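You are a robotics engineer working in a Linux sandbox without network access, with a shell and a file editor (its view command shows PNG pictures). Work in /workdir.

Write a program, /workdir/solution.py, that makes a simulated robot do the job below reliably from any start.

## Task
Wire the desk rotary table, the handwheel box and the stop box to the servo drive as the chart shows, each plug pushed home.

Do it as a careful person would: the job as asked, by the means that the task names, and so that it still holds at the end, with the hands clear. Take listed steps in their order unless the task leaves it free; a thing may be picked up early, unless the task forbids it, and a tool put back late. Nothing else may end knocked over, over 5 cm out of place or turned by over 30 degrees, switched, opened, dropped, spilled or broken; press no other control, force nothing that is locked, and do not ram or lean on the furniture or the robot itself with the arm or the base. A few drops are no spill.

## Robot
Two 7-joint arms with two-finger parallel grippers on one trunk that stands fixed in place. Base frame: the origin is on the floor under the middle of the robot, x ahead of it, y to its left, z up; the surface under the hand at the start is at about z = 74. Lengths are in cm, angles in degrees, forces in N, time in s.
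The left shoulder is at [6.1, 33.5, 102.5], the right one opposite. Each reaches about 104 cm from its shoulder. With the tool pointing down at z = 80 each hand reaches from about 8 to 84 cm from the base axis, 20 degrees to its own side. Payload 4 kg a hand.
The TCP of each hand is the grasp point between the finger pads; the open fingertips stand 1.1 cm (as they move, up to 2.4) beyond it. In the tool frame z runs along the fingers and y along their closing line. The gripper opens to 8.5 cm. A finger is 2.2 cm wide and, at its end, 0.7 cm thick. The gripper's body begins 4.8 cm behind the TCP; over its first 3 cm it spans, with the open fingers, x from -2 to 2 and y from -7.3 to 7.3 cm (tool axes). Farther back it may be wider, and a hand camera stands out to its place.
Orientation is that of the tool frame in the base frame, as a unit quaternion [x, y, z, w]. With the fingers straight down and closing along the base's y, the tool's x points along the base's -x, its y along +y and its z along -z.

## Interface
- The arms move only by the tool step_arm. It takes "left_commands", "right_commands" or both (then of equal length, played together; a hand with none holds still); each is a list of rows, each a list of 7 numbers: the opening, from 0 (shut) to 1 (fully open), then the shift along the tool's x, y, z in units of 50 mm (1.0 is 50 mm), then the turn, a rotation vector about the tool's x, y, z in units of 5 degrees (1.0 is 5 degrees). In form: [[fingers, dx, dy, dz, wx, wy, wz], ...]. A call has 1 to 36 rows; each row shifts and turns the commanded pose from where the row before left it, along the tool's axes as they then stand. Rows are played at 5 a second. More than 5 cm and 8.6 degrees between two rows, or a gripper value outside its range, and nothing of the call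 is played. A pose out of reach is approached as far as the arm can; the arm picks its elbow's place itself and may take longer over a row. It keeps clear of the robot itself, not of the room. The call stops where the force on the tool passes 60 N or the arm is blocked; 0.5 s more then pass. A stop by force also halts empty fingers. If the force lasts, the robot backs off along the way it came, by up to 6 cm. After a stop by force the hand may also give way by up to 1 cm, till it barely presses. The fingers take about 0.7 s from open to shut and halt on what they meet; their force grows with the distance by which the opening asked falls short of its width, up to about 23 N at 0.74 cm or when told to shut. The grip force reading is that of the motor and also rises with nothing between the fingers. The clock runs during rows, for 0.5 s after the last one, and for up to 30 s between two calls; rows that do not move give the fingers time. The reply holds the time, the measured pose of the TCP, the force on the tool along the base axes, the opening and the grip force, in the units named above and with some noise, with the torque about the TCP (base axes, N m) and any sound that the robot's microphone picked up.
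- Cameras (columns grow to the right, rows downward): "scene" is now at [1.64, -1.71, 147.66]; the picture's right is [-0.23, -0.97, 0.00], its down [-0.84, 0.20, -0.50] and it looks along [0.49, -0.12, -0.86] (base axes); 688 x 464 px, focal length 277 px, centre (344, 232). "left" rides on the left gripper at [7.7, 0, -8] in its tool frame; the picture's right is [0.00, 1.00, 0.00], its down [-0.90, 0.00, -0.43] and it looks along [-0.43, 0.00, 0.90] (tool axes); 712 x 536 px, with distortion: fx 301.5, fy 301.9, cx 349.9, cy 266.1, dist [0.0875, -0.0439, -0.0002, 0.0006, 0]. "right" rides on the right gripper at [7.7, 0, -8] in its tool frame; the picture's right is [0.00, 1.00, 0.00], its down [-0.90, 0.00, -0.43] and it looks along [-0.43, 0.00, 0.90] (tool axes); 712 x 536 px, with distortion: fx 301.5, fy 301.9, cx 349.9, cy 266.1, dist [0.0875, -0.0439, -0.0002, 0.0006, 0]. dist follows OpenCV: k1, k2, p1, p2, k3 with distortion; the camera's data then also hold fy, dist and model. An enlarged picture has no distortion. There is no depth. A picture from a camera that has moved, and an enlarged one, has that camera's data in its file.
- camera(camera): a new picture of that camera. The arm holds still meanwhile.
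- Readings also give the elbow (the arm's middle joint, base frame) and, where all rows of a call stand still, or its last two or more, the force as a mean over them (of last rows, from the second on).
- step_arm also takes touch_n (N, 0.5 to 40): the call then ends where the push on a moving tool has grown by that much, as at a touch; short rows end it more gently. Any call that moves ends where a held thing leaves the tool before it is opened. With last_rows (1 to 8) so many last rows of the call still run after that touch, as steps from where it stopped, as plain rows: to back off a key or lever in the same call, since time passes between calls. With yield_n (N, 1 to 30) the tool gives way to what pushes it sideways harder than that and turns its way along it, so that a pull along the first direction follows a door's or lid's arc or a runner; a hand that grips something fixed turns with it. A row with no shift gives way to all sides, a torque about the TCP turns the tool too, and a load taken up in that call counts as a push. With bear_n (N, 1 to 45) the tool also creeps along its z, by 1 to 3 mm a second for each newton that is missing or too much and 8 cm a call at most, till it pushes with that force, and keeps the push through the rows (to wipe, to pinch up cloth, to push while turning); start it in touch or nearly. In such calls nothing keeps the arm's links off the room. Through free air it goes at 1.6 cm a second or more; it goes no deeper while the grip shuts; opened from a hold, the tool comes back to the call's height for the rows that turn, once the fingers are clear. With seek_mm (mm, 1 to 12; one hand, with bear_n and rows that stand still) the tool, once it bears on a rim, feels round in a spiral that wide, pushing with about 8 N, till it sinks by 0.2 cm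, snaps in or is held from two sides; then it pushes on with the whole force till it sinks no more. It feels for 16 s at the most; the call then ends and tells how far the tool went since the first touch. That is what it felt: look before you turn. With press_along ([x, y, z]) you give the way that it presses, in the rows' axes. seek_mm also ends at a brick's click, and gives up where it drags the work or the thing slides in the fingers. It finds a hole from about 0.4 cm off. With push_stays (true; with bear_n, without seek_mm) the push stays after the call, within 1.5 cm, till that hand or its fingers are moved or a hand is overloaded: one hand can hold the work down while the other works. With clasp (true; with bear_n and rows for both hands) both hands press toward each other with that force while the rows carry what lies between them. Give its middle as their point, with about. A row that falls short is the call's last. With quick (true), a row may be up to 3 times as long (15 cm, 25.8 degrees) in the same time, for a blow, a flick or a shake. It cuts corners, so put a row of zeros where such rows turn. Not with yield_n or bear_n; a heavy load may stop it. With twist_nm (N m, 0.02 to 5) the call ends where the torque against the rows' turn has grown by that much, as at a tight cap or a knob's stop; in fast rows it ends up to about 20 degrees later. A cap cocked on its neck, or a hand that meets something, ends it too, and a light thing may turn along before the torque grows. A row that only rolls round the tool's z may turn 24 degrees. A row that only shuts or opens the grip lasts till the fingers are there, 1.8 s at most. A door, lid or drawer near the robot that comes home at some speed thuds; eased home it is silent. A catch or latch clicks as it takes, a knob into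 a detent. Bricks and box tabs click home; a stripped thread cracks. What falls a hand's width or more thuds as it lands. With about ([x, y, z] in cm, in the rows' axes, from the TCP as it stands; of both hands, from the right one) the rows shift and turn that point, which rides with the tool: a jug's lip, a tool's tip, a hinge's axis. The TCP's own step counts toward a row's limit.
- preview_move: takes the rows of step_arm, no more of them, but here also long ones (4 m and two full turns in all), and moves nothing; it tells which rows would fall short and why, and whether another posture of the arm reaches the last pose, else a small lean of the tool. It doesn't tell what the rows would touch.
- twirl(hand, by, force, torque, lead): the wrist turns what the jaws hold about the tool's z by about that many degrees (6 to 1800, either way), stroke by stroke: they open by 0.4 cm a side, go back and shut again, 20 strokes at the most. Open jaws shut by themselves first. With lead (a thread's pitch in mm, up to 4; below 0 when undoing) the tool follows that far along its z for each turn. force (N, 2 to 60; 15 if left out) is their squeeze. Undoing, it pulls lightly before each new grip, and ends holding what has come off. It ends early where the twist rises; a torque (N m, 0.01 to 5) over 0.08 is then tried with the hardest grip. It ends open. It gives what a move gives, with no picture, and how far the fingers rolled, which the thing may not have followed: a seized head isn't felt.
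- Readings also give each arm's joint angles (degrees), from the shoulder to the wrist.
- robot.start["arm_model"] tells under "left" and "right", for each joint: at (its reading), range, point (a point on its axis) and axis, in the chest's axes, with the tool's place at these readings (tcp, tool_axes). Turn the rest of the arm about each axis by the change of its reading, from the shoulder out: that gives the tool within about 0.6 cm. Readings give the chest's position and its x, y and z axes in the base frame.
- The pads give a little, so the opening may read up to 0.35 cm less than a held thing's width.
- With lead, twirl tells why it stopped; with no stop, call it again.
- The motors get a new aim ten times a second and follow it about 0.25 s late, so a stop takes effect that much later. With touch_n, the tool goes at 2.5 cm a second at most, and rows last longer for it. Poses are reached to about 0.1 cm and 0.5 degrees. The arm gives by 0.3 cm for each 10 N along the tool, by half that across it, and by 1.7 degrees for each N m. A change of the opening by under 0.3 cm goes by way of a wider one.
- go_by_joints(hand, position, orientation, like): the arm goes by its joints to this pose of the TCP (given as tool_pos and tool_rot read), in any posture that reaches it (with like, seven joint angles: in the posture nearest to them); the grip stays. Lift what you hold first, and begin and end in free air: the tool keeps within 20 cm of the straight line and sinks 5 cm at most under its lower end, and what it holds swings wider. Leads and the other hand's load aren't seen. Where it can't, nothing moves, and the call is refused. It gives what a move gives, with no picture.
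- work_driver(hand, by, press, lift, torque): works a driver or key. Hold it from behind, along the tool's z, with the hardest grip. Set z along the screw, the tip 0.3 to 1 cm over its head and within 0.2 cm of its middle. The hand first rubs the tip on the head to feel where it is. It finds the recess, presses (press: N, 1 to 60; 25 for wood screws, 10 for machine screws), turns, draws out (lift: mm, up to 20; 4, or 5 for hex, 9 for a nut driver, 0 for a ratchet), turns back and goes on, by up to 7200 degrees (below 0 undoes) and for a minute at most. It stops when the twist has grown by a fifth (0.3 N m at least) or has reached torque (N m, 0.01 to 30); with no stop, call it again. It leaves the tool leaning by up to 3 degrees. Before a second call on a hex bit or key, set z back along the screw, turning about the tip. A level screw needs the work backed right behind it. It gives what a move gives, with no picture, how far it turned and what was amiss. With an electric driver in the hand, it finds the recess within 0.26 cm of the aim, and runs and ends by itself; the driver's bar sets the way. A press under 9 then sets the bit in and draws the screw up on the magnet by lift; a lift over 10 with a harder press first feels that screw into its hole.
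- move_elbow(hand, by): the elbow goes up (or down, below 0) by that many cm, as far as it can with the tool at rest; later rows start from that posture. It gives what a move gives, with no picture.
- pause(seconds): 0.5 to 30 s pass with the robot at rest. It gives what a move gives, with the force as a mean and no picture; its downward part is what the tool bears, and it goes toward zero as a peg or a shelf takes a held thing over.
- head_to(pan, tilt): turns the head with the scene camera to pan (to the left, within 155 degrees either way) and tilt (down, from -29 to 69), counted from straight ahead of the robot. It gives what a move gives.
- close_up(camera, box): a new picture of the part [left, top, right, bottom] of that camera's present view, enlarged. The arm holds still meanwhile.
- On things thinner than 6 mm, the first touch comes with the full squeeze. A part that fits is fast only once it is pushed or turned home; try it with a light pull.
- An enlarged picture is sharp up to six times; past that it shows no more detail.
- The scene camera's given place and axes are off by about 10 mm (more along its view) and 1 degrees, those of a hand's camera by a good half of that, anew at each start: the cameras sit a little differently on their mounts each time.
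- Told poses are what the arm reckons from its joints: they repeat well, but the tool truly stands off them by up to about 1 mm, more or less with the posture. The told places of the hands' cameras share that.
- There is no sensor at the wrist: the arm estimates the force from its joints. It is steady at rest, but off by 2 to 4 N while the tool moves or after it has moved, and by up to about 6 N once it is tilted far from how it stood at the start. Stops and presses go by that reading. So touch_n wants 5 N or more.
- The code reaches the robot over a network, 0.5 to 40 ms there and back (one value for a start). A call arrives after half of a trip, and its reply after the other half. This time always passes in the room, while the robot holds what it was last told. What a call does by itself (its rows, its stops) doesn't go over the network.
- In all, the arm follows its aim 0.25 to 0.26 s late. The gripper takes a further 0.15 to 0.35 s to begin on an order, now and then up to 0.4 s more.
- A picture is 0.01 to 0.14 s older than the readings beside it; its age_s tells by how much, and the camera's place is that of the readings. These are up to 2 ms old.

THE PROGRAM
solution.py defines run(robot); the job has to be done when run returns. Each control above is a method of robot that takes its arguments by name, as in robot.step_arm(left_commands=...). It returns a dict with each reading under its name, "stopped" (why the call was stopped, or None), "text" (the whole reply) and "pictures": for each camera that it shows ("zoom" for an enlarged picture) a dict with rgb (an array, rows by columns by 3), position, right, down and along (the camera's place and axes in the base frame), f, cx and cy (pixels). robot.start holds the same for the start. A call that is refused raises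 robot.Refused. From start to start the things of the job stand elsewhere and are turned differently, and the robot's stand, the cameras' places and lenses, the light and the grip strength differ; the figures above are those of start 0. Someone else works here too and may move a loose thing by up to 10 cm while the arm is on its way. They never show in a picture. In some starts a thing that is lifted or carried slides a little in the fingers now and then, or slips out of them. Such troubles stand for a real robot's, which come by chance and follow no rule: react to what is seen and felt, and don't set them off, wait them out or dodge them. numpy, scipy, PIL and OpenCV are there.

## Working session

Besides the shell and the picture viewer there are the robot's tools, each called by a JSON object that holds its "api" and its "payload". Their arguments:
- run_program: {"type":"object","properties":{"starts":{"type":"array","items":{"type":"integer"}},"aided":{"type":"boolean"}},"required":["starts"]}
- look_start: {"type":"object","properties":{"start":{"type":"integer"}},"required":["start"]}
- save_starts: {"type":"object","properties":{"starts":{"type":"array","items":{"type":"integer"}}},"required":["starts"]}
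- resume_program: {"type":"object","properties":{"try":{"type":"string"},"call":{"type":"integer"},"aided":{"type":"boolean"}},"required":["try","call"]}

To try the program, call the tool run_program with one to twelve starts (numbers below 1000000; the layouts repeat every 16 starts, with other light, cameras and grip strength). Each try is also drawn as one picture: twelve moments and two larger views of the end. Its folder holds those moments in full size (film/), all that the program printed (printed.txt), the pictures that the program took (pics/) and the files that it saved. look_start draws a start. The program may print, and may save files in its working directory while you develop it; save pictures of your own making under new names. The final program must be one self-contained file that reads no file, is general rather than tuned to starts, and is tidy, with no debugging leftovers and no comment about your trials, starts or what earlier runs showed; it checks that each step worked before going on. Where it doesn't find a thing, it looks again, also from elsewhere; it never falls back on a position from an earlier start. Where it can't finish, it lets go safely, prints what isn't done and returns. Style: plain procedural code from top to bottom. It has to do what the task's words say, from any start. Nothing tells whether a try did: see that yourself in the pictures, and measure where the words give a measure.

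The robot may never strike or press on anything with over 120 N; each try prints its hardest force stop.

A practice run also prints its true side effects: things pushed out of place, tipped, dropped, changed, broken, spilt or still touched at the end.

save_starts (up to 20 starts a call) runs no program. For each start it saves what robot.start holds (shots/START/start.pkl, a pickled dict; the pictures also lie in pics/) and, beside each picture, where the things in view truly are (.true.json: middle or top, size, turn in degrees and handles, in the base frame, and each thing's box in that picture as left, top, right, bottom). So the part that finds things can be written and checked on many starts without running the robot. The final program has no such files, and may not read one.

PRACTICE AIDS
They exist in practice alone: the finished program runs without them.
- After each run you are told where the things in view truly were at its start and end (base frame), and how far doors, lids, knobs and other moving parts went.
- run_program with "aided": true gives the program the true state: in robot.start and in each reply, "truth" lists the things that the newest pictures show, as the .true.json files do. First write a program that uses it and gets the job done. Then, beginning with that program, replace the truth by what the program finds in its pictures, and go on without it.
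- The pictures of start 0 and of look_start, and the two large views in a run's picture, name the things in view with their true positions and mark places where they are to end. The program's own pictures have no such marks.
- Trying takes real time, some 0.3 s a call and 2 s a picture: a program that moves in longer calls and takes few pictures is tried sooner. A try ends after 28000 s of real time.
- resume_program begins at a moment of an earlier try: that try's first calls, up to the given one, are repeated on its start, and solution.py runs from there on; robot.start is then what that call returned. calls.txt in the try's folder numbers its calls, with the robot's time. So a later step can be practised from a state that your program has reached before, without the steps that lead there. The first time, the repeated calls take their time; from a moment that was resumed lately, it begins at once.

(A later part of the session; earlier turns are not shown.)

```bash
cd /workdir && grep -n "^def " solution.py && sed -n 1,60p solution.py
```

```text
66:def heading(yaw):
70:def yaw_of(vector):
74:def wrapped(angle):
78:def hand_yaw(hand, yaw):
83:def tool_axes(attitude):
88:def row_axes(job):
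92:def to_row(job, points):
96:def from_row(job, points):
100:def lattice(first, second, third):
104:def distance_to_rod(points, middle, direction, half_length):
112:def tool_pose(job, hand):
117:def tool_attitude(job, hand):
123:def play(job, rows, **options):
135:def move(job, routes, pace=4.5, settle=0, **options):
156:def slide(job, hand, shift, pace, **options):
163:def set_fingers(job, hand, opening):
169:def way_up(job, hand, height):
176:def park(job, hands):
181:def unwind_arms(job):
196:def exposure_gain(picture):
202:def as_view(job, camera, picture):
216:def project(view, points, error=None):
232:def look(job, camera, points=None):
249:def resample(view, points):
258:def tint(rgb):
264:def glare(rgb):
270:def colour_masks(job, rgb):
282:def blobs(mask, least_area):
290:def main_axis(points):
299:def find_drive(job):
328:def roundness(rgb, step, blur):
342:def front_sheet(job, middle, half_width, low, high, step):
348:def peak_point(score, points, row, column):
355:def sockets_in(job, view, leeway):
371:def group_sightings(job, sightings):
385:def adjust(job, groups):
406:def make_socket(job, place, group):
424:def view_fronts(job, hand, shift):
439:def find_sockets(job):
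460:def calibrate_head(job):
480:def chart_bars(job, view):
498:def word_match(label, field):
508:def read_chart(job, half_width):
536:def cells_at(plan, layer, points):
543:def patch(place, yaw, along, across):
548:def match_plug(plan, own, other, bodies, yaws):
566:def plugs_on(plan, colour):
587:def cleaned(mask, rgb):
594:def restore_orange(masks, points, overview):
604:def plan_of_bench(job, views, corners):
636:def survey(job):
649:def anchors(job, colour):
654:def room_for(plan, colour):
661:def bare_spot(job, plan, colour, wish):
671:def silhouette(plan, colour):
681:def lies_on(plan, upper, lower):
691:def colour_evidence(view, colour, in_full_light):
705:def outline_of(view, place, direction, profile):
714:def sum_inside(running_sum, outline):
723:def fit_plug(view, colour, pose_of, guesses, steps, in_socket=False):
746:def measure_hold(job, hand, view, hold):
771:def hand_points(opening):
783:def clearance(job, points):
797:def strain(hand, position, attitude):
807:def finger_room(plan, thing, raised):
836:def choose_grip(job, plan, thing, hands, least_bite=0.1, allowance=0):
869:def cable_bits(plan, colour):
886:def route_to(job, hand, goal, attitude, height):
901:def carry(job, holds, goals, height):
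916:def is_holding(job, hand, hold):
920:def strike_lost(job, holds):
927:def look_at_bench(job, hand, place):
931:def pick_up(job, grip):
965:def take(job, grips):
980:def let_go(job, hands):
986:def bench_pose(hand, hold, place, yaw):
997:def lay_down(job, holds, places, height=CARRY_HEIGHT):
1008:def put_away(job):
1019:def socket_pose(job, hand, hold, place):
1033:def sight_socket(job, view, socket):
1044:def short_of(job, hand, home):
1048:def has_snapped(job):
1052:def press(job, hand, home, force):
1059:def feel_for_hole(job, hand, socket, reach):
1068:def push_home(job, hand, home, socket):
1086:def plug_in(job, hand, hold, socket):
1125:def leave_plug(job, hand):
1131:def bring_to_sockets(job, holds, sockets):
1151:def wire_lead(job, plan, grips, sockets):
1175:def move_lead(job, grips, places, height):
1183:def lead_layout(job, plan, colour):
1204:def overreach(lead, mark):
1209:def hindrance(lead, other):
1222:def free_lane(job, plan, lead):
1241:def drawn_place(job, plan, lead):
1248:def free_plug(job, plan, lead, plug):
1273:def usual_hold(colour):
1278:def firm_grip(job, plan, plug, socket, hands):
1284:def steps_for(job, plan, leads, lead):
1320:def next_step(job, plan):
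1329:def do_next_step(job):
1344:def seat_gap(job, camera, socket):
1359:def check_socket(job, socket):
1385:def look_around(job, search):
1395:def learn_wiring(job):
1399:def wire_up(job):
1426:def new_job(robot):
1439:def run(robot):
"""Wire the rotary table, the handwheel box and the stop box to the servo drive.

The program finds the sockets with the hand cameras and pairs them by matching their labels with the
words on the chart. Then, looking afresh before every step, it lays the leads apart so that they
cannot wind round each other, carries each lead to its sockets with one plug in each hand, pushes
the plugs in till they snap and checks by sight that they sit home.

Lengths are in cm, angles in degrees, forces in N. A hand's attitude is (yaw, roll, pitch): with
all zero it points down and holds a plug that points along +x; roll turns about that plug and
pitch lifts its nose. Row coordinates are (out from the devices' fronts, to the left along them,
up from the bench).
"""
import itertools
from types import SimpleNamespace

import cv2
import numpy as np
from scipy import ndimage
from scipy.optimize import least_squares, linear_sum_assignment, minimize
from scipy.spatial.transform import Rotation

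COLOURS = ("orange", "green", "blue", "yellow")
SIDE = {"left": 1, "right": -1}
CAMERAS = ("scene", *SIDE)
UP = np.array([0.0, 0.0, 1.0])
STILL = [0.0] * 6

# The robot.
POINTING_DOWN = np.diag([-1.0, 1.0, -1.0])
CAMERA_MOUNT = np.array([7.7, 0.0, -8.0])
SHOULDER = np.array([6.1, 33.5, 102.5])
REST = np.array([30.0, 60.0, 90.0])
REST_JOINTS = [-60, 20, -15, 115, 5, 45, 160]
WRIST_LENGTH = 31.0
WRIST_REACH = 70.5
ARM_GIVE = 0.09
FINGERTIP = 2.4
FULL_OPENING = 8.5
BENCH_HEIGHT = 74.0

# The parts. Places on a plug count from its middle toward its nose.
PLUG_RADIUS = 0.72
PLUG_SHOULDER = 1.4
PIN_LENGTH = 1.1
PLUG_BODY = ((-1.6, 0.57), (-1.26, 0.745), (0.8, 0.735))
PLUG_BOOT = ((-2.5, 0.27), (-1.6, 0.5))
PINCH = -0.65
CABLE_RADIUS = 0.25
LEAD_SPAN = 44.0
SOCKET_RADIUS = 0.42
SOCKET_HEIGHT = 4.2

CELL = 0.1
CARRY_HEIGHT = 6.5
DRAW_HEIGHT = 2.4
PLUG_ROOM = 4.2
EDGE_MARGIN = 6.5
HANDS_APART = 21.0
AIM_DISTANCE = 4.4
SEATED_GAP = 0.18
```

```bash
cd /workdir && sed -n 112,182p solution.py && sed -n 800,1018p solution.py
```

```text
def tool_pose(job, hand):
    return (np.array(job.now[hand + "_tool_pos"]),
            Rotation.from_quat(job.now[hand + "_tool_rot"]).as_matrix())


def tool_attitude(job, hand):
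    turn = Rotation.from_matrix(tool_pose(job, hand)[1] @ POINTING_DOWN)
    yaw, roll, pitch = turn.as_euler("ZXY", degrees=True)
    return np.array([hand_yaw(hand, yaw), roll, -pitch])


def play(job, rows, **options):
    """Play each hand's rows of (shift, turn) at its set opening; True if nothing stopped them."""
    commands = {hand + "_commands": [[job.opening[hand] / FULL_OPENING] + [float(value) / 5 for value in row]
                                     for row in rows[hand]] for hand in rows}
    for first in range(0, max(map(len, rows.values())), 36):
        job.now = job.robot.step_arm(**{name: part[first:first + 36] for name, part in commands.items()}, **options)
        job.heard += str(job.now.get("heard", ""))
        if job.now["stopped"]:
            return False
    return True


def move(job, routes, pace=4.5, settle=0, **options):
    """Take each hand through its (position, attitude) waypoints, in step; True if they arrived."""
    poses = {hand: (tool_pose(job, hand)[0], tool_attitude(job, hand)) for hand in routes}
    rows = {hand: [] for hand in routes}
    for waypoints in zip(*routes.values()):
        legs = {hand: (goal - poses[hand][0], np.subtract(attitude, poses[hand][1]))
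                for hand, (goal, attitude) in zip(routes, waypoints)}
        count = int(np.ceil(max(max(np.linalg.norm(shift) / pace, np.abs(turn).sum() / 8.4)
                                for shift, turn in legs.values())))
        for hand, (shift, turn) in legs.items():
            axes = [tool_axes(poses[hand][1] + part * turn) for part in np.linspace(0, 1, count + 1)]
            rows[hand] += [[*(before.T @ shift / count), *Rotation.from_matrix(before.T @ after).as_rotvec(True)]
                           for before, after in zip(axes, axes[1:])]
        poses = dict(zip(routes, waypoints))
    if not play(job, {hand: rows[hand] + [STILL] * settle for hand in rows}, **options):
        return False
    return all(np.linalg.norm(tool_pose(job, hand)[0] - goal) < 0.6
               and np.abs(tool_pose(job, hand)[1] - tool_axes(attitude)).max() < 0.06
               for hand, (goal, attitude) in poses.items())


def slide(job, hand, shift, pace, **options):
    """Shift the hand's aim by a vector of the base frame; True if nothing stopped it."""
    count = int(np.linalg.norm(shift) / pace) + 1
    step = tool_pose(job, hand)[1].T @ shift / count
    return play(job, {hand: [[*step, 0, 0, 0]] * count}, **options)


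def set_fingers(job, hand, opening):
    job.opening[hand] = opening
    play(job, {hand: [STILL] * 2})
    return job.now[hand + "_grip_width"]


def way_up(job, hand, height):
    """The waypoint that draws the hand back along its fingers till their tips are that high."""
    position, axes = tool_pose(job, hand)
    missing = max(0.0, height + FINGERTIP - to_row(job, position)[2])
    return position + axes[:, 2] * missing / axes[2, 2], tool_attitude(job, hand)


def park(job, hands):
    """Take the hands out of the head camera's view of the work."""
    move(job, {hand: [way_up(job, hand, 10), (REST * [1, SIDE[hand], 1], (70 * SIDE[hand], 0, 0))] for hand in hands})


def unwind_arms(job):
    """Bring each parked arm into the posture from which it reaches across the bench."""
    twist = SIDE[hand] * (attitude[0] - yaw_of(offset))
    if np.linalg.norm(offset) > WRIST_REACH or not -35 < twist < 290 or not -70 < SIDE[hand] * attitude[0] < 250:
        return np.inf
    return (0.1 * max(0, -twist) + 0.2 * max(0, SIDE[hand] * attitude[0] - 180)
            + 4 * max(0, 25.5 - np.linalg.norm(offset)))


def finger_room(plan, thing, raised):
    """The (cost, opening, place along the thing) at which the fingers meet the least of other leads.

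    Raised fingertips pass over a cable that lies beside a plug, instead of pinching it along.
    """
    other = plan.leads & ~plan.masks[thing.colour]
    is_plug = thing.radius == PLUG_RADIUS
    neighbours = [plug for plug in plan.plugs if plug is not thing]
    options = []
    for gap, along in itertools.product((0.45, 0.28), (PINCH, PINCH - 0.4) if is_plug else (0,)):
        length = along + np.linspace(-1.2, 1.2, 13)
        inside = thing.radius + gap
        cost = 4 * raised + 2 * abs(gap - 0.45) + 8 * (along < PINCH)
        cost += 400 * cells_at(plan, other, patch(thing.place, thing.yaw, length,
                                                  thing.radius * np.linspace(-0.5, 0.5, 5))).mean()
        for side in (-1, 1):
            under = patch(thing.place, thing.yaw, length, side * (inside + np.linspace(0, 0.8, 9)))
            swept = patch(thing.place, thing.yaw, length, side * np.linspace(thing.radius, inside + 0.8, 14))
            cost += (5 if raised else 25) * np.sqrt(cells_at(plan, plan.leads, under).mean())
            cost += (8 if raised else 90) * np.sqrt(cells_at(plan, other, swept).mean())
            for plug in neighbours:
                cost += 150 * max(0, PLUG_RADIUS - distance_to_rod(swept, plug.place, heading(plug.yaw), 1.8).min())
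        options.append((cost, 2 * inside, along))
    cost, opening, along = min(options)
    if is_plug:
        cost += 60 * cells_at(plan, other, patch(thing.place, thing.yaw, np.linspace(-3, 2.5, 23), 0)).mean()
    return cost, opening, along


def choose_grip(job, plan, thing, hands, least_bite=0.1, allowance=0):
    """The most upright grip on a plug or a bit of cable that keeps the hand off everything, or None.

    The bite is how far the fingertips reach past the thing's axis.
    """
    is_plug = thing.radius == PLUG_RADIUS
    rooms = {raised: finger_room(plan, thing, raised) for raised in {False, is_plug}}
    rolls = (0, -5, 5, -10, 10, -15, 15, -20, 20, -25, 25) if is_plug else (0, -5, 5, -10, 10)
    best = None
    for raised, hand, flip, roll, pitch in itertools.product(rooms, hands, (0,) if is_plug else (0, 180), rolls,
                                                             (0, 8, -8, 16, -16, 25, -25)):
        crowding, opening, along = rooms[raised]
        pinch = thing.place + along * heading(thing.yaw)
        pinch[2] = job.row_origin[2] + thing.radius
        attitude = (hand_yaw(hand, thing.yaw + flip), roll, pitch)
        axes = tool_axes(attitude)
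        corner_drop = 1.1 * abs(axes[2, 0]) + (thing.radius + 0.7) * abs(axes[2, 1])
        bite = (thing.radius - corner_drop - 1.9 * CABLE_RADIUS * raised) / -axes[2, 2]
        position = pinch - (FINGERTIP - bite) * axes[:, 2]
        cost = crowding + 0.7 * abs(roll) + 0.5 * abs(pitch) + 5 * (pitch < 0) + strain(hand, position, attitude)
        cost += 0.02 * abs(position[1] - SIDE[hand] * SHOULDER[1])
        cost += 12 * sum(hand == failed and np.linalg.norm(place - thing.place) < 2 for failed, place in job.failures)
        bite += 0.55 * abs(axes[2, 0])
        if bite < least_bite * is_plug or cost >= (best.cost if best else job.cost_limit + allowance):
            continue
        width = min(opening, 2 * thing.radius + 0.6) if abs(roll) > 10 else opening
        body = position + hand_points(width) @ axes.T
        if clearance(job, np.vstack([body - back * axes[:, 2] for back in (0, 1.5, 3, 4.5)])) > 0.3:
            best = SimpleNamespace(hand=hand, position=position, attitude=attitude, opening=width, cost=cost,
                                   least_bite=least_bite, thing=thing)
    return best


def cable_bits(plan, colour):
    """Straight bits of a lead's cable, about 1.5 cm apart."""
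    points = plan.points[plan.masks[colour]]
    bits = []
    free = np.ones(len(points), bool)
    while free.any():
        apart = np.linalg.norm(points - points[free.argmax()], axis=1)
        free &= apart > 1.5
        if (apart < 1.5).sum() > 70:
            middle, direction, spread = main_axis(points[apart < 1.5])
            if spread[0] > 0.75 and spread[1] < 0.23:
                bits.append(SimpleNamespace(colour=colour, place=middle, yaw=yaw_of(direction), radius=CABLE_RADIUS))
    return bits


# ---------------------------------------------------------------- picking up and laying down

def route_to(job, hand, goal, attitude, height):
    """Waypoints to a pose with the fingertips that high on the way, swinging out from the devices if need be."""
    start, start_attitude = way_up(job, hand, height)
    end = goal + max(0.0, height + FINGERTIP - to_row(job, goal)[2]) * UP
    body = hand_points(max(job.opening[hand], job.now[hand + "_grip_width"]))
    for least_out in (-20, 4, 6, 8, 10, 12):
        first, last = (place - max(0.0, least_out - to_row(job, place)[0]) * heading(job.row_yaw)
                       for place in (start, end))
        swept = [place + body @ tool_axes(turned).T for place, turned in
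                 zip(np.linspace(first, last, 25), np.linspace(start_attitude, attitude, 25))]
        if clearance(job, np.vstack(swept)) > 0.6:
            break
    return [(start, start_attitude), (first, start_attitude), (last, attitude), (goal, attitude)]


def carry(job, holds, goals, height):
    """Lift what the hands hold, leaving the lead a little slack, and take it to the given poses.

    True if they arrived. A hand that has lost its hold is parked and struck from `holds`.
    """
    routes = {}
    for hand in holds:
        route = route_to(job, hand, *goals[hand], height)
        slack = -1.2 * heading(tool_attitude(job, hand)[0]) * (height > DRAW_HEIGHT)
        routes[hand] = [(place + slack, attitude) for place, attitude in route[:2]] + route[2:]
    arrived = move(job, routes, pace=2.5)
    strike_lost(job, holds)
    return arrived


def is_holding(job, hand, hold):
    return abs(job.now[hand + "_grip_width"] - hold.width) < 0.3


def strike_lost(job, holds):
    for hand in [hand for hand, hold in holds.items() if not is_holding(job, hand, hold)]:
        del holds[hand]
        let_go(job, [hand])
        park(job, [hand])


def look_at_bench(job, hand, place):
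    return plan_of_bench(job, [look(job, hand)], place + lattice((-9, 9), (-9, 9), 0))


def pick_up(job, grip):
    """Close in on the thing, looking twice on the way, and grip it. Gives the hold, or None."""
    hand, thing = grip.hand, grip.thing
    for height, tolerance in ((11, 6), (4.5, 1.2)):
        job.opening[hand] = grip.opening
        above = grip.position - height * tool_axes(grip.attitude)[:, 2]
        if not (move(job, {hand: route_to(job, hand, above, grip.attitude, 0)}) if height > CARRY_HEIGHT
                else move(job, {hand: [(above, grip.attitude)]}, pace=0.5, touch_n=12)):
            return None
        plan = look_at_bench(job, hand, thing.place)
        things = plan.plugs if thing.radius == PLUG_RADIUS else cable_bits(plan, thing.colour)
        things = [(np.linalg.norm(seen.place - thing.place), seen) for seen in things if seen.colour == thing.colour]
        moved, thing = min(things, key=lambda entry: entry[0], default=(np.inf, None))
        grip = choose_grip(job, plan, thing, [hand], grip.least_bite, 15) if moved < tolerance else None
        if grip is None:
            return None
    fingers = tool_axes(grip.attitude)[:, 2]
    if abs(grip.opening - job.opening[hand]) > 0.1:
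        set_fingers(job, hand, grip.opening)
    if not move(job, {hand: [(grip.position - 1.5 * fingers, grip.attitude)]}, pace=0.5, touch_n=12):
        return None
    slide(job, hand, 1.55 * fingers, 0.25, touch_n=7)
    if (grip.position - tool_pose(job, hand)[0]) @ fingers > thing.radius:
        return None
    width = set_fingers(job, hand, 0)
    if abs(width - 2 * thing.radius + 0.05) > 0.33:
        set_fingers(job, hand, grip.opening)
        return None
    position, axes = tool_pose(job, hand)
    place = axes.T @ (thing.place - (PLUG_RADIUS - thing.radius) * UP - position)
    slide(job, hand, 0.4 * UP, 1)
    return SimpleNamespace(colour=thing.colour, place=place * [1, 0, 1], dip=grip.attitude[2], width=width)


def take(job, grips):
    """Make all the grips and give each hand's hold; if one fails, let go again and give None."""
    holds = {}
    for grip in sorted(grips, key=lambda grip: -grip.cost):
        hold = pick_up(job, grip)
        if hold is None:
            job.failures.append((grip.hand, grip.thing.place))
            break
        holds[grip.hand] = hold
    if sum(is_holding(job, hand, hold) for hand, hold in holds.items()) == len(grips):
        return holds
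    let_go(job, holds)
    return None


def let_go(job, hands):
    if hands:
        job.opening.update({hand: min(job.now[hand + "_grip_width"] + 1, FULL_OPENING) for hand in hands})
        play(job, dict.fromkeys(hands, [STILL] * 2))


def bench_pose(hand, hold, place, yaw):
    """The hand's (position, attitude) with the held thing lying at a place on the bench."""
    poses = []
    for roll, pitch in itertools.product((0, -10, 10, -20, 20), (0, -10, 10, -20, 20)):
        attitude = (hand_yaw(hand, yaw), roll, np.clip(hold.dip, -20, 20) + pitch)
        position = place - tool_axes(attitude) @ hold.place
        cost = min(strain(hand, position, attitude), 100) + 0.3 * abs(roll) + 0.5 * abs(pitch)
        poses.append((cost, position, attitude))
    return min(poses, key=lambda pose: pose[0])[1:]


def lay_down(job, holds, places, height=CARRY_HEIGHT):
    """Carry what each hand holds to its (place, yaw) on the bench and let go of it there."""
    poses = {hand: bench_pose(hand, hold, *places[hand]) for hand, hold in holds.items()}
    goals = {hand: (position + 1.2 * UP, attitude) for hand, (position, attitude) in poses.items()}
    if not carry(job, holds, goals, height) and 0 < len(holds) < len(goals):
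        carry(job, holds, goals, DRAW_HEIGHT)
    for hand in holds:
        slide(job, hand, (poses[hand][0][2] + 0.1 - tool_pose(job, hand)[0][2]) * UP, 0.35, touch_n=7)
    let_go(job, holds)


def put_away(job):
    """Set down whatever the hands hold, where they are, and take them clear."""
    shut = [hand for hand in SIDE if job.opening[hand] == 0]
    for hand in shut:
        slide(job, hand, (FINGERTIP + 0.3 - to_row(job, tool_pose(job, hand)[0])[2]) * UP, 0.35, touch_n=7)
    let_go(job, shut)
    park(job, SIDE)


# ---------------------------------------------------------------- plugging in
```

```bash
cd /workdir && sed -n 1125,1445p solution.py
```

```text
def leave_plug(job, hand):
    set_fingers(job, hand, 2.8)
    slide(job, hand, 1.5 * UP - 0.6 * heading(job.row_yaw), 2)
    park(job, [hand])


def bring_to_sockets(job, holds, sockets):
    """Carry the plugs to their sockets, the second one out of the first hand's way.

    True if those that are still held arrived.
    """
    poses = {hand: socket_pose(job, hand, holds[hand], socket.place) for hand, socket in sockets.items()}
    if not all(poses.values()):
        return False
    goals = {hand: (home - AIM_DISTANCE * heading(job.row_yaw) + UP, attitude)
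             for hand, (home, attitude) in poses.items()}
    if len(goals) == 2:
        (first, _), (second, _) = goals.values()
        second += (second - first) * max(0, HANDS_APART / np.linalg.norm(second - first) - 1)
    if carry(job, holds, goals, CARRY_HEIGHT):
        return True
    # A bent lead springs toward the bench's edge when one end gets away; plugged in, it cannot fall.
    is_bent = any(abs(tool_attitude(job, hand)[0] - job.row_yaw) < 55 for hand in holds)
    return len(holds) < len(goals) and is_bent and carry(job, holds, goals, CARRY_HEIGHT)


def wire_lead(job, plan, grips, sockets):
    """Take the plugs of one lead to their sockets together, then plug in one after the other."""
    holds = take(job, grips)
    sockets = {grip.hand: socket for grip, socket in zip(grips, sockets)}
    if holds and bring_to_sockets(job, holds, sockets):
        for hand, socket in sockets.items():
            if hand in holds and plug_in(job, hand, holds[hand], socket):
                del holds[hand]
            strike_lost(job, holds)
            if len(holds) == 2:
                aside = [AIM_DISTANCE + 4, SIDE[hand] * HANDS_APART / 2, 4] @ row_axes(job)
                move(job, {hand: [(socket.place + aside, tool_attitude(job, hand))]}, pace=2)
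    if holds:
        places = {grip.hand: (grip.thing.place, grip.thing.yaw) for grip in grips}
        for hand, anchor in itertools.product(holds, anchors(job, grips[0].thing.colour)):
            side = np.sign(to_row(job, sockets[hand].place)[1] - to_row(job, anchor)[1])
            wish = anchor + [11, 30 * side, 0] @ row_axes(job)
            places[hand] = bare_spot(job, plan, holds[hand].colour, wish), job.row_yaw + 65 * side
        lay_down(job, holds, places)
    park(job, SIDE)
    for socket in sockets.values():
        check_socket(job, socket)


def move_lead(job, grips, places, height):
    holds = take(job, grips)
    if holds:
        lay_down(job, holds, {grip.hand: place for grip, place in zip(grips, places)}, height)


# ---------------------------------------------------------------- deciding what comes next

def lead_layout(job, plan, colour):
    """A lead's sockets and loose plugs; the inner plug is the one for the drive."""
    drive, device = sorted((s for s in job.sockets if s.colour == colour), key=lambda s: not s.on_drive)
    drive_at, device_at = to_row(job, [drive.place, device.place])[:, 1]
    side = np.sign(device_at - drive_at)
    plugs = sorted((plug for plug in plan.plugs if plug.colour == colour),
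                   key=lambda plug: side * to_row(job, plug.place)[1])
    bits = [bit for bit in cable_bits(plan, colour) if to_row(job, bit.place)[0] < job.bench_depth - 1]
    course = to_row(job, [thing.place for thing in bits + plugs] or [device.place])
    lead = SimpleNamespace(colour=colour, drive=drive, device=device, drive_at=drive_at, device_at=device_at,
                           side=side, bits=bits, course=course, loose=not anchors(job, colour),
                           done=drive.filled and device.filled, rank=job.chart_order.index(colour),
                           inner=None, outer=None)
    if len(plugs) == 2:
        lead.inner, lead.outer = plugs
    elif plugs:
        is_outer = drive.filled or (lead.loose and side * (course[-1, 1] - course[:, 1].mean()) > 0)
        lead.inner, lead.outer = (None, plugs[0]) if is_outer else (plugs[0], None)
    return lead


def overreach(lead, mark):
    """How far a lead reaches past a place along the row, away from its own side."""
    return (lead.side * (mark - lead.course[:, 1])).max()


def hindrance(lead, other):
    """How much another lead speaks against beginning to wire this one now."""
    if other.side != lead.side:
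        out_of_order = 250 * (other.rank < lead.rank and not other.done)
        if other.loose:
            return out_of_order + 40 * (overreach(other, lead.drive_at) > -3)
        return out_of_order + 150 * (overreach(lead, other.drive_at) > 3)
    if other.done:
        return 0
    is_narrower = lead.side * (other.device_at - lead.device_at) < 0
    return 90 if is_narrower else 60 * ((lead.side * (other.course[:, 1] - lead.device_at)).max() < 6)


def free_lane(job, plan, lead):
    """(Place, yaw) for the inner and the outer plug with the lead straight on its own side of the bench."""
    room = room_for(plan, lead.colour)
    others = np.reshape([plug.place for plug in plan.plugs if plug.colour != lead.colour], (-1, 3))
    depths = np.linspace(9, job.bench_depth - EDGE_MARGIN, 11)
    lanes = []
    for inner_out, outer_out, shift in itertools.product(depths, depths, (-1.5, 0, 2, 4)):
        run = np.sqrt((LEAD_SPAN - 0.5) ** 2 - (outer_out - inner_out) ** 2)
        inner, outer = from_row(job, [[inner_out, lead.drive_at + lead.side * shift, PLUG_RADIUS],
                                      [outer_out, lead.drive_at + lead.side * (shift + run), PLUG_RADIUS]])
        yaw = yaw_of(outer - inner)
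        gaps = cells_at(plan, room, np.linspace(inner, outer, 45))
        apart = distance_to_rod(others, (inner + outer) / 2, heading(yaw), LEAD_SPAN / 2)
        cost = (5 * np.maximum(0, PLUG_ROOM - gaps[[0, -1]]).sum() + 2 * np.maximum(0, 2 - gaps).sum()
                + 6 * np.maximum(0, PLUG_ROOM - apart).sum() + abs(shift) - 0.1 * inner_out + 0.05 * outer_out)
        lanes.append((cost, (inner, yaw + 180), (outer, yaw)))
    return min(lanes, key=lambda lane: lane[0])[1:]


def drawn_place(job, plan, lead):
    """(Place, yaw) to which the outer plug has to be drawn for the inner one to end before its socket."""
    out = np.clip(to_row(job, lead.outer.place)[0], 11, job.bench_depth - EDGE_MARGIN)
    wish = from_row(job, [out, lead.drive_at + lead.side * (LEAD_SPAN - 0.5), PLUG_RADIUS])
    return bare_spot(job, plan, lead.colour, wish), job.row_yaw + 90 * lead.side


def free_plug(job, plan, lead, plug):
    """Bring out a plug that cannot be seen or gripped well, by whatever part of its lead is to be had."""
    others = [other for other in (lead.inner, lead.outer) if other is not None and other is not plug]
    fixed = anchors(job, lead.colour)
    job.cost_limit += 4
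    if not lead.bits:
        return
    known = (fixed + [thing.place for thing in others + lead.bits])[0]
    end = plug.place if plug else max(lead.bits, key=lambda bit: np.linalg.norm(bit.place - known)).place
    options = []
    for thing in lead.bits + others + [plug] * (plug is not None):
        apart = np.linalg.norm(thing.place - end)
        if thing is plug or (apart > 4 and all(np.linalg.norm(thing.place - anchor) > 15 for anchor in fixed)):
            grip = choose_grip(job, plan, thing, SIDE)
            if grip:
                options.append((grip.cost + 1.5 * apart + 10 * (thing is not plug), apart, grip))
    if options:
        _, apart, grip = min(options, key=lambda option: option[0])
        start = grip.thing.place
        pull = (start - end) / max(apart, 1) * np.clip(apart - 6, 0, 7)
        goal = to_row(job, start + bare_spot(job, plan, lead.colour, end + pull) - end)
        goal = np.clip(goal, [8, -52, 0], [job.bench_depth - EDGE_MARGIN, 52, grip.thing.radius])
        move_lead(job, [grip], [(from_row(job, goal), grip.attitude[0])], 4)


def usual_hold(colour):
    return SimpleNamespace(colour=colour, place=np.array([PINCH, 0, FINGERTIP - PLUG_RADIUS]), dip=0,
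                           width=2 * PLUG_RADIUS)


def firm_grip(job, plan, plug, socket, hands):
    """A grip that is deep enough to push with, by a hand that reaches the socket; or None."""
    hands = [hand for hand in hands if socket_pose(job, hand, usual_hold(socket.colour), socket.place)]
    return plug and choose_grip(job, plan, plug, hands, least_bite=0.3)


def steps_for(job, plan, leads, lead):
    """What could be done with this lead now, as (cost, kind, function, arguments)."""
    others = [other for other in leads if other is not lead]
    uppers = [other for other in others if lies_on(plan, other.colour, lead.colour)]
    covered = sum(other.loose for other in uppers)
    against = 80 * covered + lead.loose * sum(hindrance(lead, other) for other in others)
    lies_well = overreach(lead, lead.drive_at) < 3 and not any(
        other.loose and lies_on(plan, lead.colour, other.colour) for other in others)
    steps = []
    for plug, socket in ((lead.inner, lead.drive), (lead.outer, lead.device)):
        if not socket.filled:
            grip = firm_grip(job, plan, plug, socket, SIDE)
            if grip:
                steps.append((against + grip.cost + 130 * lead.loose, "wire", wire_lead, (plan, [grip], [socket])))
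            else:
                lies_well = False
            steps.append((against + 150 if grip else 65 + 0.2 * against, "free", free_plug, (plan, lead, plug)))
    if lead.inner and lead.outer and np.linalg.norm(lead.inner.place - lead.outer.place) > HANDS_APART + 4:
        hands = sorted(SIDE, key=lambda hand: lead.side * SIDE[hand])
        ends = list(zip(hands, (lead.inner, lead.outer), (lead.drive, lead.device)))
        grips = [firm_grip(job, plan, plug, socket, [hand]) for hand, plug, socket in ends]
        if all(grips):
            steps.append((against + sum(grip.cost for grip in grips), "wire", wire_lead,
                          (plan, grips, [lead.drive, lead.device])))
        grips = [choose_grip(job, plan, plug, [hand]) for hand, plug, _ in ends]
        if all(grips):
            steps.append((20 + 80 * len(uppers) + (against + 70) * lies_well + sum(grip.cost for grip in grips) / 2,
                          "move", move_lead, (grips, free_lane(job, plan, lead), CARRY_HEIGHT)))
    if lead.loose and lead.outer and overreach(lead, lead.drive_at) > 6:
        grip = choose_grip(job, plan, lead.outer, SIDE)
        if grip:
            steps.append((45 + 10 * covered + grip.cost / 2, "draw", move_lead,
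                          ([grip], [drawn_place(job, plan, lead)], DRAW_HEIGHT)))
    return steps


def next_step(job, plan):
    """The best step as (cost, (colour, kind), function, arguments), or None; one tried before costs more."""
    leads = [lead_layout(job, plan, colour) for colour in COLOURS]
    leads = [lead for lead in leads if lead.bits or lead.inner or lead.outer]
    steps = [(cost + 25 * job.tried.count((lead.colour, kind)), (lead.colour, kind), function, arguments)
             for lead in leads for cost, kind, function, arguments in steps_for(job, plan, leads, lead)]
    return min(steps, key=lambda step: step[0], default=None)


def do_next_step(job):
    """Look at the bench and take the best step; False if no lead that is still needed can be found."""
    unwind_arms(job)
    step = next_step(job, survey(job))
    if step is None:
        return False
    _, name, function, arguments = step
    job.tried.append(name)
    function(job, *arguments)
    park(job, SIDE)
    return True


# ---------------------------------------------------------------- checking the plugs

def seat_gap(job, camera, socket):
    """How far from home this camera sees the plug in a socket; infinite if it sees none there."""
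    inward = heading(job.row_yaw)

    def pose_of(shift):
        return socket.place + [shift[0] + PLUG_SHOULDER, shift[1], 0] @ row_axes(job), inward

    view = look(job, camera, socket.place + lattice((-3, 7), (-4, 4), 0) @ row_axes(job))
    (gap, aside), share = fit_plug(view, socket.colour, pose_of, [(0, 0), (0.4, 0), (0.8, 0)], (0.15, 0.1),
                                   in_socket=True)
    along = np.linspace((-2.3, -0.8), (-1.8, 0.6), 7).T
    boot, body = np.median(resample(view, pose_of((gap, aside))[0] + along[..., None] * inward)[0].max(2), 1)
    return gap if share > 0.6 and boot < 0.6 * body and abs(gap) < 1.3 and abs(aside) < 0.5 else np.inf


def check_socket(job, socket):
    """See whether a socket has its plug, from nearer if in doubt, and push home one that stands out."""
    gap = seat_gap(job, "scene", socket)
    if (gap < SEATED_GAP) if socket.filled else np.isinf(gap):
        return
    was_filled, socket.filled = socket.filled, False
    poses = {hand: socket_pose(job, hand, usual_hold(socket.colour), socket.place) for hand in SIDE}
    hand = max(SIDE, key=lambda hand: (poses[hand] is not None, SIDE[hand] * socket.place[1]))
    home, attitude = poses[hand]
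    job.opening[hand] = 2.8
    above = home - 4.5 * tool_axes(attitude)[:, 2] - heading(job.row_yaw)
    if move(job, {hand: route_to(job, hand, above, attitude, CARRY_HEIGHT)}, settle=1):
        gap = seat_gap(job, hand, socket)
        socket.filled = gap < SEATED_GAP
        if SEATED_GAP <= gap < np.inf and move(job, {hand: [(home - gap * heading(job.row_yaw), attitude)]}, pace=1):
            set_fingers(job, hand, 0)
            job.heard = ""
            socket.filled = push_home(job, hand, home, socket) or seat_gap(job, hand, socket) < 1.5 * SEATED_GAP
            leave_plug(job, hand)
    else:
        socket.filled = was_filled
    park(job, [hand])


# ---------------------------------------------------------------- the job

def look_around(job, search):
    """Try a search with the head camera from several attitudes; True if one of them worked."""
    for pan, tilt in ((0, 55), (12, 50), (-12, 50), (0, 42)):
        job.now = job.robot.head_to(pan=pan, tilt=tilt)
        look(job, "scene")
        if search(job):
            return True
    return False


def learn_wiring(job):
    return calibrate_head(job) and any(read_chart(job, half_width) for half_width in (32, 42, 55))


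def wire_up(job):
    """Do the whole job; gives what is not done, or None."""
    park(job, SIDE)
    unwind_arms(job)
    if not look_around(job, find_drive):
        return "the servo drive was not found, so nothing is wired"
    if not find_sockets(job):
        return "the sockets were not all found, so nothing is wired"
    if not look_around(job, learn_wiring):
        return "the chart could not be matched with the sockets, so nothing is wired"
    for _ in range(MOST_STEPS):
        try:
            if not do_next_step(job):
                break
            if all(socket.filled for socket in job.sockets):
                for socket in job.sockets:
                    check_socket(job, socket)
        except Exception as error:  # whatever it was, the hands must not keep their load
            print(f"A step was broken off: {error!r}")
            put_away(job)
        if all(socket.filled for socket in job.sockets):
            return None
    return "no plug is home in " + ", ".join(
        f"the {'drive' if socket.on_drive else 'device'} socket of the {socket.colour} lead"
        for socket in job.sockets if not socket.filled)


def new_job(robot):
    job = SimpleNamespace(
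        robot=robot, now=robot.start, heard="", opening=dict.fromkeys(SIDE, FULL_OPENING),
        gain={camera: exposure_gain(robot.start["pictures"][camera]) for camera in CAMERAS},
        camera_error={camera: np.zeros(6) for camera in CAMERAS}, whole_view={}, mount_axes={},
        row_origin=BENCH_HEIGHT * UP, row_yaw=0.0, bench_depth=None, bench_tint=None, sockets=[],
        chart_order=[], overview=None, tried=[], failures=[], cost_limit=40)
    for hand in SIDE:
        job.whole_view[hand] = as_view(job, hand, robot.start["pictures"][hand])
        job.mount_axes[hand] = tool_pose(job, hand)[1].T @ job.whole_view[hand].axes
    return job


def run(robot):
    job = new_job(robot)
    try:
        undone = wire_up(job)
    except robot.Refused as error:
        undone = f"the wiring, since the robot refused a call ({error})"
    print(f"Not done: {undone}." if undone else "All plugs are home.")
```

```bash
cd /workdir && cat build.py; ls runs/053_start808011/ runs/053_start808011/pics | head -250 | tr '\n' ' '
```

```text
import sys,base64,os
# build.py [maxstep] [try call]
mx=int(sys.argv[1]) if len(sys.argv)>1 else 99
st='';call=0
if len(sys.argv)>3:
    call=int(sys.argv[3]); st=base64.b64encode(open(f'runs/{sys.argv[2]}/state{call:03d}.bin','rb').read()).decode()
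open('solution.py','w').write(open('main.py').read()+f'\n_MAXSTEP={mx}\n_PSLIP={os.environ.get("PSLIP",0)}\n_AIMERR={os.environ.get("AIMERR",0)}\n_CALL={call}\n_STATE={st!r}\n'+open('dbg.py').read())
runs/053_start808011/: calls.txt film film.png pics printed.txt solution.py  runs/053_start808011/pics: 000_left.json 000_left.png 000_right.json 000_right.png 000_scene.json 000_scene.png 008_scene.json 008_scene.png 010_left.json 010_left.png 013_left.json 013_left.png 015_left.json 015_left.png 017_left.json 017_left.png 019_left.json 019_left.png 023_right.json 023_right.png 025_right.json 025_right.png 028_right.json 028_right.png 030_right.json 030_right.png 032_right.json 032_right.png 036_scene.json 036_scene.png 037_zoom.json 037_zoom.png 038_zoom.json 038_zoom.png 039_zoom.json 039_zoom.png 040_zoom.json 040_zoom.png 043_right.json 043_right.png 045_right.json 045_right.png 053_left.json 053_left.png 055_left.json 055_left.png 068_zoom.json 068_zoom.png 069_zoom.json 069_zoom.png 071_left.json 071_left.png 074_left.json 074_left.png 085_zoom.json 085_zoom.png 086_zoom.json 086_zoom.png 088_right.json 088_right.png 091_right.json 091_right.png 101_zoom.json 101_zoom.png 102_zoom.json 102_zoom.png 105_left.json 105_left.png 107_left.json 107_left.png 118_zoom.json 118_zoom.png 119_zoom.json 119_zoom.png 121_left.json 121_left.png 123_left.json 123_left.png 126_zoom.json 126_zoom.png 127_zoom.json 127_zoom.png 129_right.json 129_right.png 131_right.json 131_right.png 141_zoom.json 141_zoom.png 142_zoom.json 142_zoom.png 145_right.json 145_right.png 147_right.json 147_right.png 157_zoom.json 157_zoom.png 158_zoom.json 158_zoom.png 161_left.json 161_left.png 163_left.json 163_left.png 169_right.json 169_right.png 172_right.json 172_right.png 183_zoom.json 183_zoom.png 184_zoom.json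 184_zoom.png 186_right.json 186_right.png 189_right.json 189_right.png 195_left.json 195_left.png 197_left.json 197_left.png 203_zoom.json 203_zoom.png 204_zoom.json 204_zoom.png 206_zoom.json 206_zoom.png 207_zoom.json 207_zoom.png 209_left.json 209_left.png 211_left.json 211_left.png 216_zoom.json 216_zoom.png 217_zoom.json 217_zoom.png 219_zoom.json 219_zoom.png 220_zoom.json 220_zoom.png 222_left.json 222_left.png 224_left.json 224_left.png 229_zoom.json 229_zoom.png 230_zoom.json 230_zoom.png 232_zoom.json 232_zoom.png 233_zoom.json 233_zoom.png 235_right.json 235_right.png 237_right.json 237_right.png 244_left.json 244_left.png 246_left.json 246_left.png 253_zoom.json 253_zoom.png 262_zoom.json 262_zoom.png 271_zoom.json 271_zoom.png 272_zoom.json 272_zoom.png 274_zoom.json 274_zoom.png 275_zoom.json 275_zoom.png 277_left.json 277_left.png 279_left.json 279_left.png 283_zoom.json 283_zoom.png 284_zoom.json 284_zoom.png 286_zoom.json 286_zoom.png 287_zoom.json 287_zoom.png 289_left.json 289_left.png 291_left.json 291_left.png 296_zoom.json 296_zoom.png 297_zoom.json 297_zoom.png 299_zoom.json 299_zoom.png 300_zoom.json 300_zoom.png 302_left.json 302_left.png 304_left.json 304_left.png 314_zoom.json 314_zoom.png 315_zoom.json 315_zoom.png 317_right.json 317_right.png 319_right.json 319_right.png 325_left.json 325_left.png 327_left.json 327_left.png 335_zoom.json 335_zoom.png 343_zoom.json 343_zoom.png 352_zoom.json 352_zoom.png 353_zoom.json 353_zoom.png 355_zoom.json 355_zoom.png 356_zoom.json 356_zoom.png 358_left.json 358_left.png 360_left.json 360_left.png 367_right.json 367_right.png 369_right.json 369_right.png 376_zoom.json 376_zoom.png 387_zoom.json 387_zoom.png 395_zoom.json 395_zoom.png 396_zoom.json 396_zoom.png 398_zoom.json 398_zoom.png 399_zoom.json 
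```

```bash
cd /workdir && cat probe.py; python3 - <<'E'
import cv2, numpy as np
d='runs/053_start808011/pics/'
n=['123_left','211_left','224_left','279_left','291_left','304_left']
ims=[]
for k in n:
    im=cv2.imread(d+k+'.png'); cv2.putText(im,k,(10,30),0,1,(0,0,255),2); ims.append(im)
cv2.imwrite('/tmp/aborts.png',np.vstack([np.hstack(ims[:3]),np.hstack(ims[3:])]))
E
sed -n 100,112p runs/053_start808011/calls.txt; sed -n 240,275p runs/053_start808011/calls.txt
```

```text
def run(robot):
    s=robot.start
    print({k:s.get(k) for k in ('clock','stopped','heard','left_tool_pos','left_tool_rot','left_force','left_grip_width')})
    print(s['text'][:260].replace('\n',' '))
    r=robot.camera(camera='scene'); t=r['truth']+robot.camera(camera='left')['truth']
    print([{k:x[k] for k in x if k in('centre','tilt','middle')} for x in t if x['name']=='green plug'])
100 168.4 s step_arm
101 168.4 s camera
102 171.6 s step_arm
103 171.6 s camera
104 175.8 s step_arm
105 175.8 s close_up
106 175.9 s close_up
107 179.0 s step_arm
108 179.0 s camera
109 182.2 s step_arm
110 182.2 s camera
111 184.0 s step_arm
112 185.9 s step_arm
240 369.1 s close_up
241 369.2 s close_up
242 371.7 s step_arm
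243 371.7 s camera
244 374.9 s step_arm
245 374.9 s camera
246 376.8 s step_arm
247 378.3 s step_arm
248 380.1 s step_arm
249 380.1 s close_up
250 380.2 s close_up
251 381.0 s step_arm
252 381.0 s close_up
253 381.1 s close_up
254 383.4 s step_arm
255 383.4 s camera
256 386.6 s step_arm
257 386.7 s camera
258 388.7 s step_arm
259 390.4 s step_arm
260 392.1 s step_arm
261 392.1 s close_up
262 392.2 s close_up
263 393.0 s step_arm
264 393.0 s close_up
265 393.1 s close_up
266 395.8 s step_arm
267 395.8 s camera
268 399.0 s step_arm
269 399.1 s camera
270 400.9 s step_arm
271 402.8 s step_arm
272 404.3 s step_arm
273 405.0 s step_arm
274 406.7 s step_arm
275 408.0 s step_arm
```

View /tmp/aborts.png

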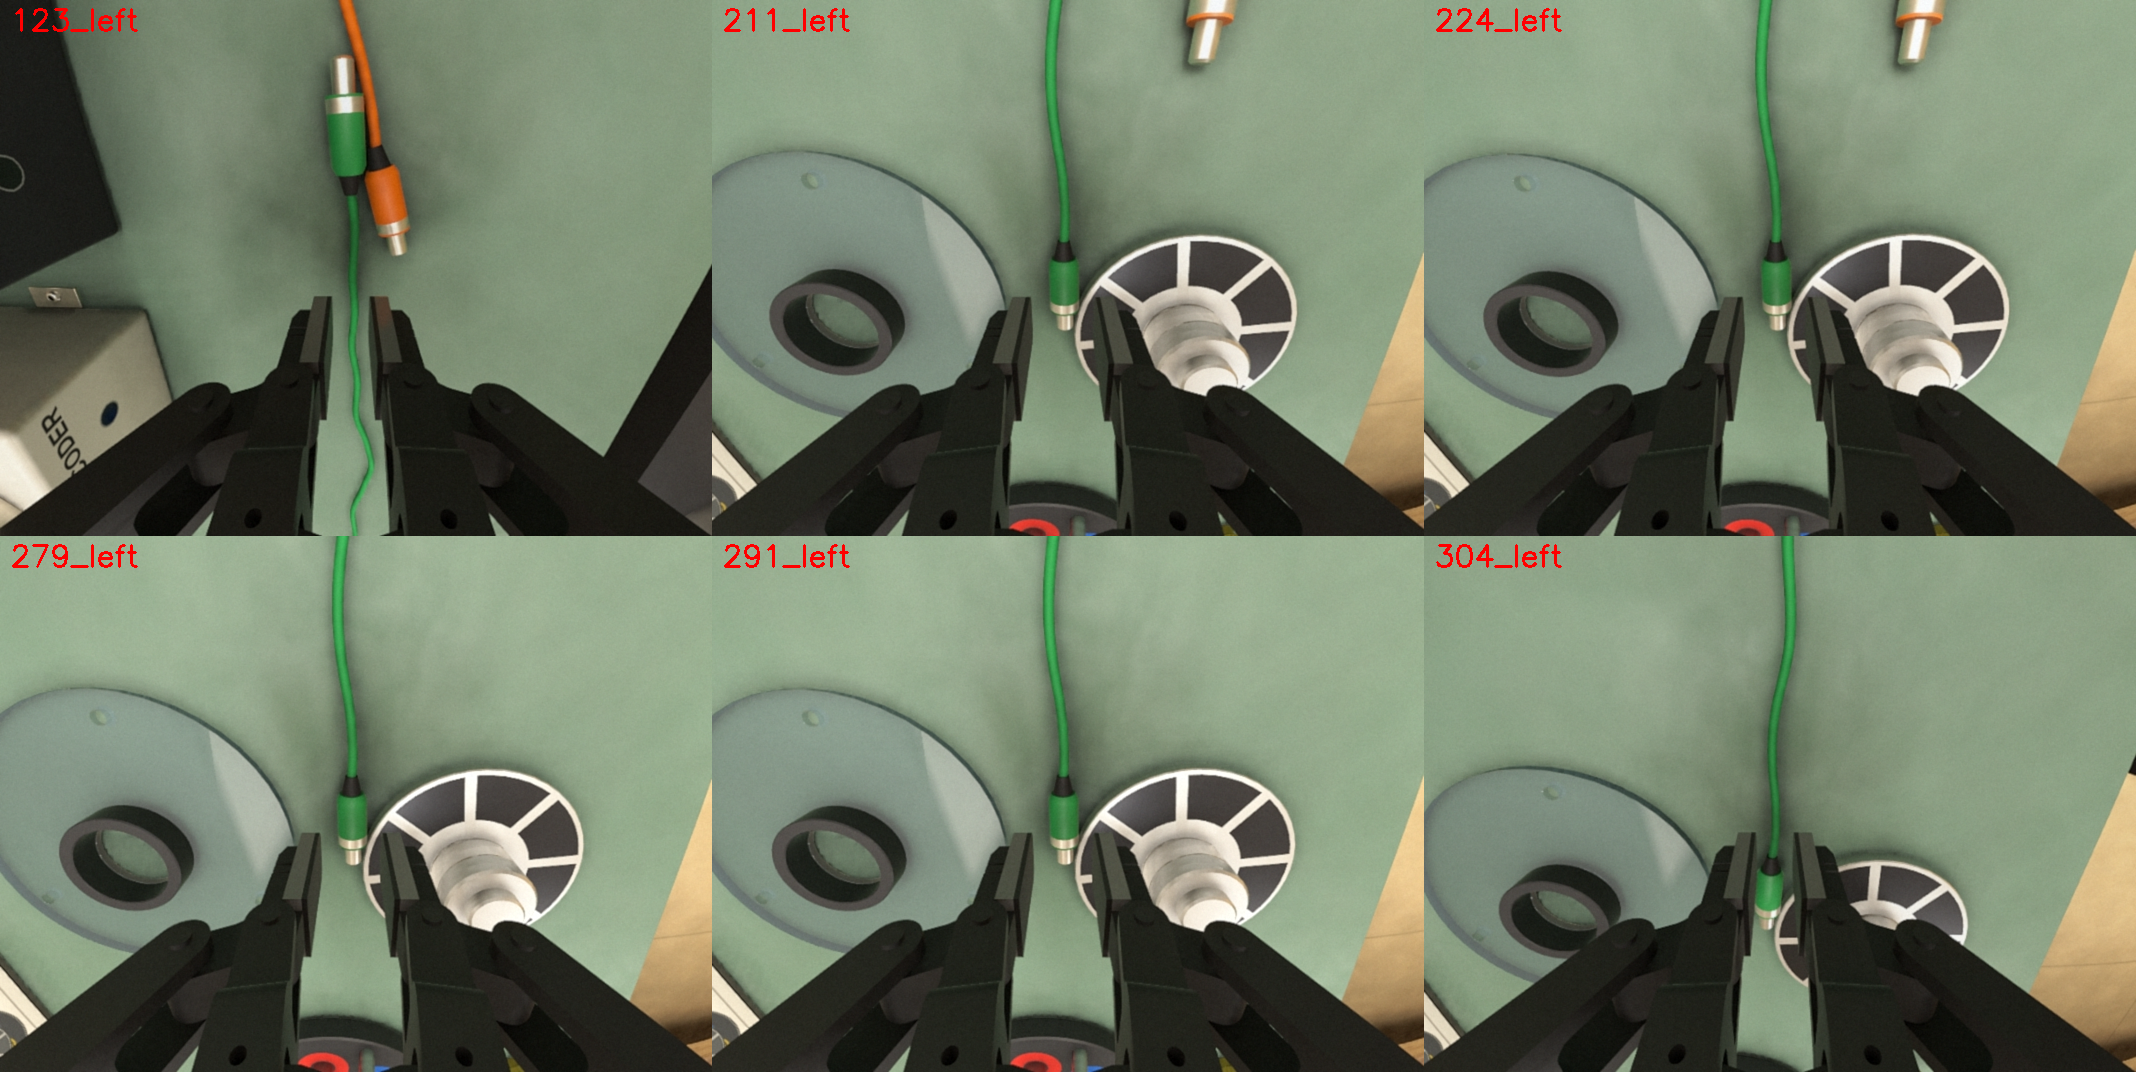

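```bash
cd /workdir && cat > solution.py <<'E'
def run(robot):
    s=robot.start
    print({k:s.get(k) for k in ('clock','stopped','heard','left_tool_pos','left_force','left_grip_width')})
    print(s['text'][:300].replace('\n',' '))
E
```

```text
(no output)
```

{"api": "resume_program", "payload": {"try": "053_start808011", "call": 184}}

```text
start 808011: the program ran to its end; ended at 297 s after 0 calls; force stops 0; side effects: none; picture: runs/054_start808011/film.png
truly, at the start (base frame, cm): orange lead middle [43.3, -15.7, 74.3]; orange plug middle [43.1, 6.4, 74.8], turned 89.0 degrees; orange plug middle [44.5, -37.7, 74.7], turned 1.0 degrees; green lead middle [38.6, 10.4, 74.5]; green plug middle [33.6, 31.6, 74.7], turned 16.0 degrees; green plug middle [47.5, -9.6, 74.8], turned 114.0 degrees; blue lead middle [44.5, -2.3, 74.4]; blue plug middle [44.8, 19.7, 74.7], turned 1.0 degrees; blue plug middle [46.1, -24.3, 74.7], turned 7.0 degrees; yellow lead middle [28.1, -7.9, 74.3]; yellow plug middle [30.9, 14.1, 74.7], turned -8.0 degrees; yellow plug middle [25.4, -30.0, 74.7], turned -8.0 degrees; wiring chart middle [69.2, -6.3, 91.4], turned -92.0 degrees
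truly, at the end (base frame, cm): orange lead middle [26.3, 18.6, 74.3]; orange plug middle [30.7, 40.1, 74.7], turned -10.0 degrees; orange plug middle [24.8, -3.3, 74.8], turned 177.0 degrees; green lead middle [36.9, 29.2, 74.3]; green plug middle [37.4, 51.2, 74.8], turned 173.0 degrees; green plug middle [39.8, 7.4, 74.7], turned 5.0 degrees; blue lead middle [38.6, -35.7, 74.3]; blue plug middle [41.9, -13.8, 74.8], turned 170.0 degrees; blue plug middle [37.5, -57.9, 74.7], turned -3.0 degrees; yellow lead middle [27.5, -32.8, 74.3]; yellow plug middle [27.8, -10.8, 74.7], turned 2.0 degrees; yellow plug middle [29.6, -54.7, 74.7], turned 7.0 degrees; magnet rotor middle [31.5, 55.0, 76.1], turned -90.0 degrees; motor cover middle [49.0, 51.5, 75.0], turned -70.0 degrees; new disc middle [39.5, -71.0, 76.2], turned -90.0 degrees; disc carrier middle [39.5, -71.0, 75.1], turned -90.0 degrees
{'clock': 296.6, 'stopped': "stopped in row 6 (left hand): the force on the tool changed by as much as was asked; the commanded pose now lies on the row's line, as far along as the tool got", 'heard': None, 'left_tool_pos': [37.45, 50.31, 77.19], 'left_force': [0.5, -0.7, 0.4], 'left_grip_width': 2.45}
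clock: 296.6 left_tool_pos: [37.45, 50.31, 77.19] left_tool_rot: [-0.657, 0.754, -0.001, 0.001] left_force: [0.5, -0.7, 0.4] left_wrist_torque: [-0.1, 0.2, -0.01] left_grip_width: 2.45 left_gripper_force: 0.0 left_joint angles: [-43.1, 36.5, -19.3, 122.4, 27.4, 25.2, 100.2] left_elbow: [23.71, 50.39
```

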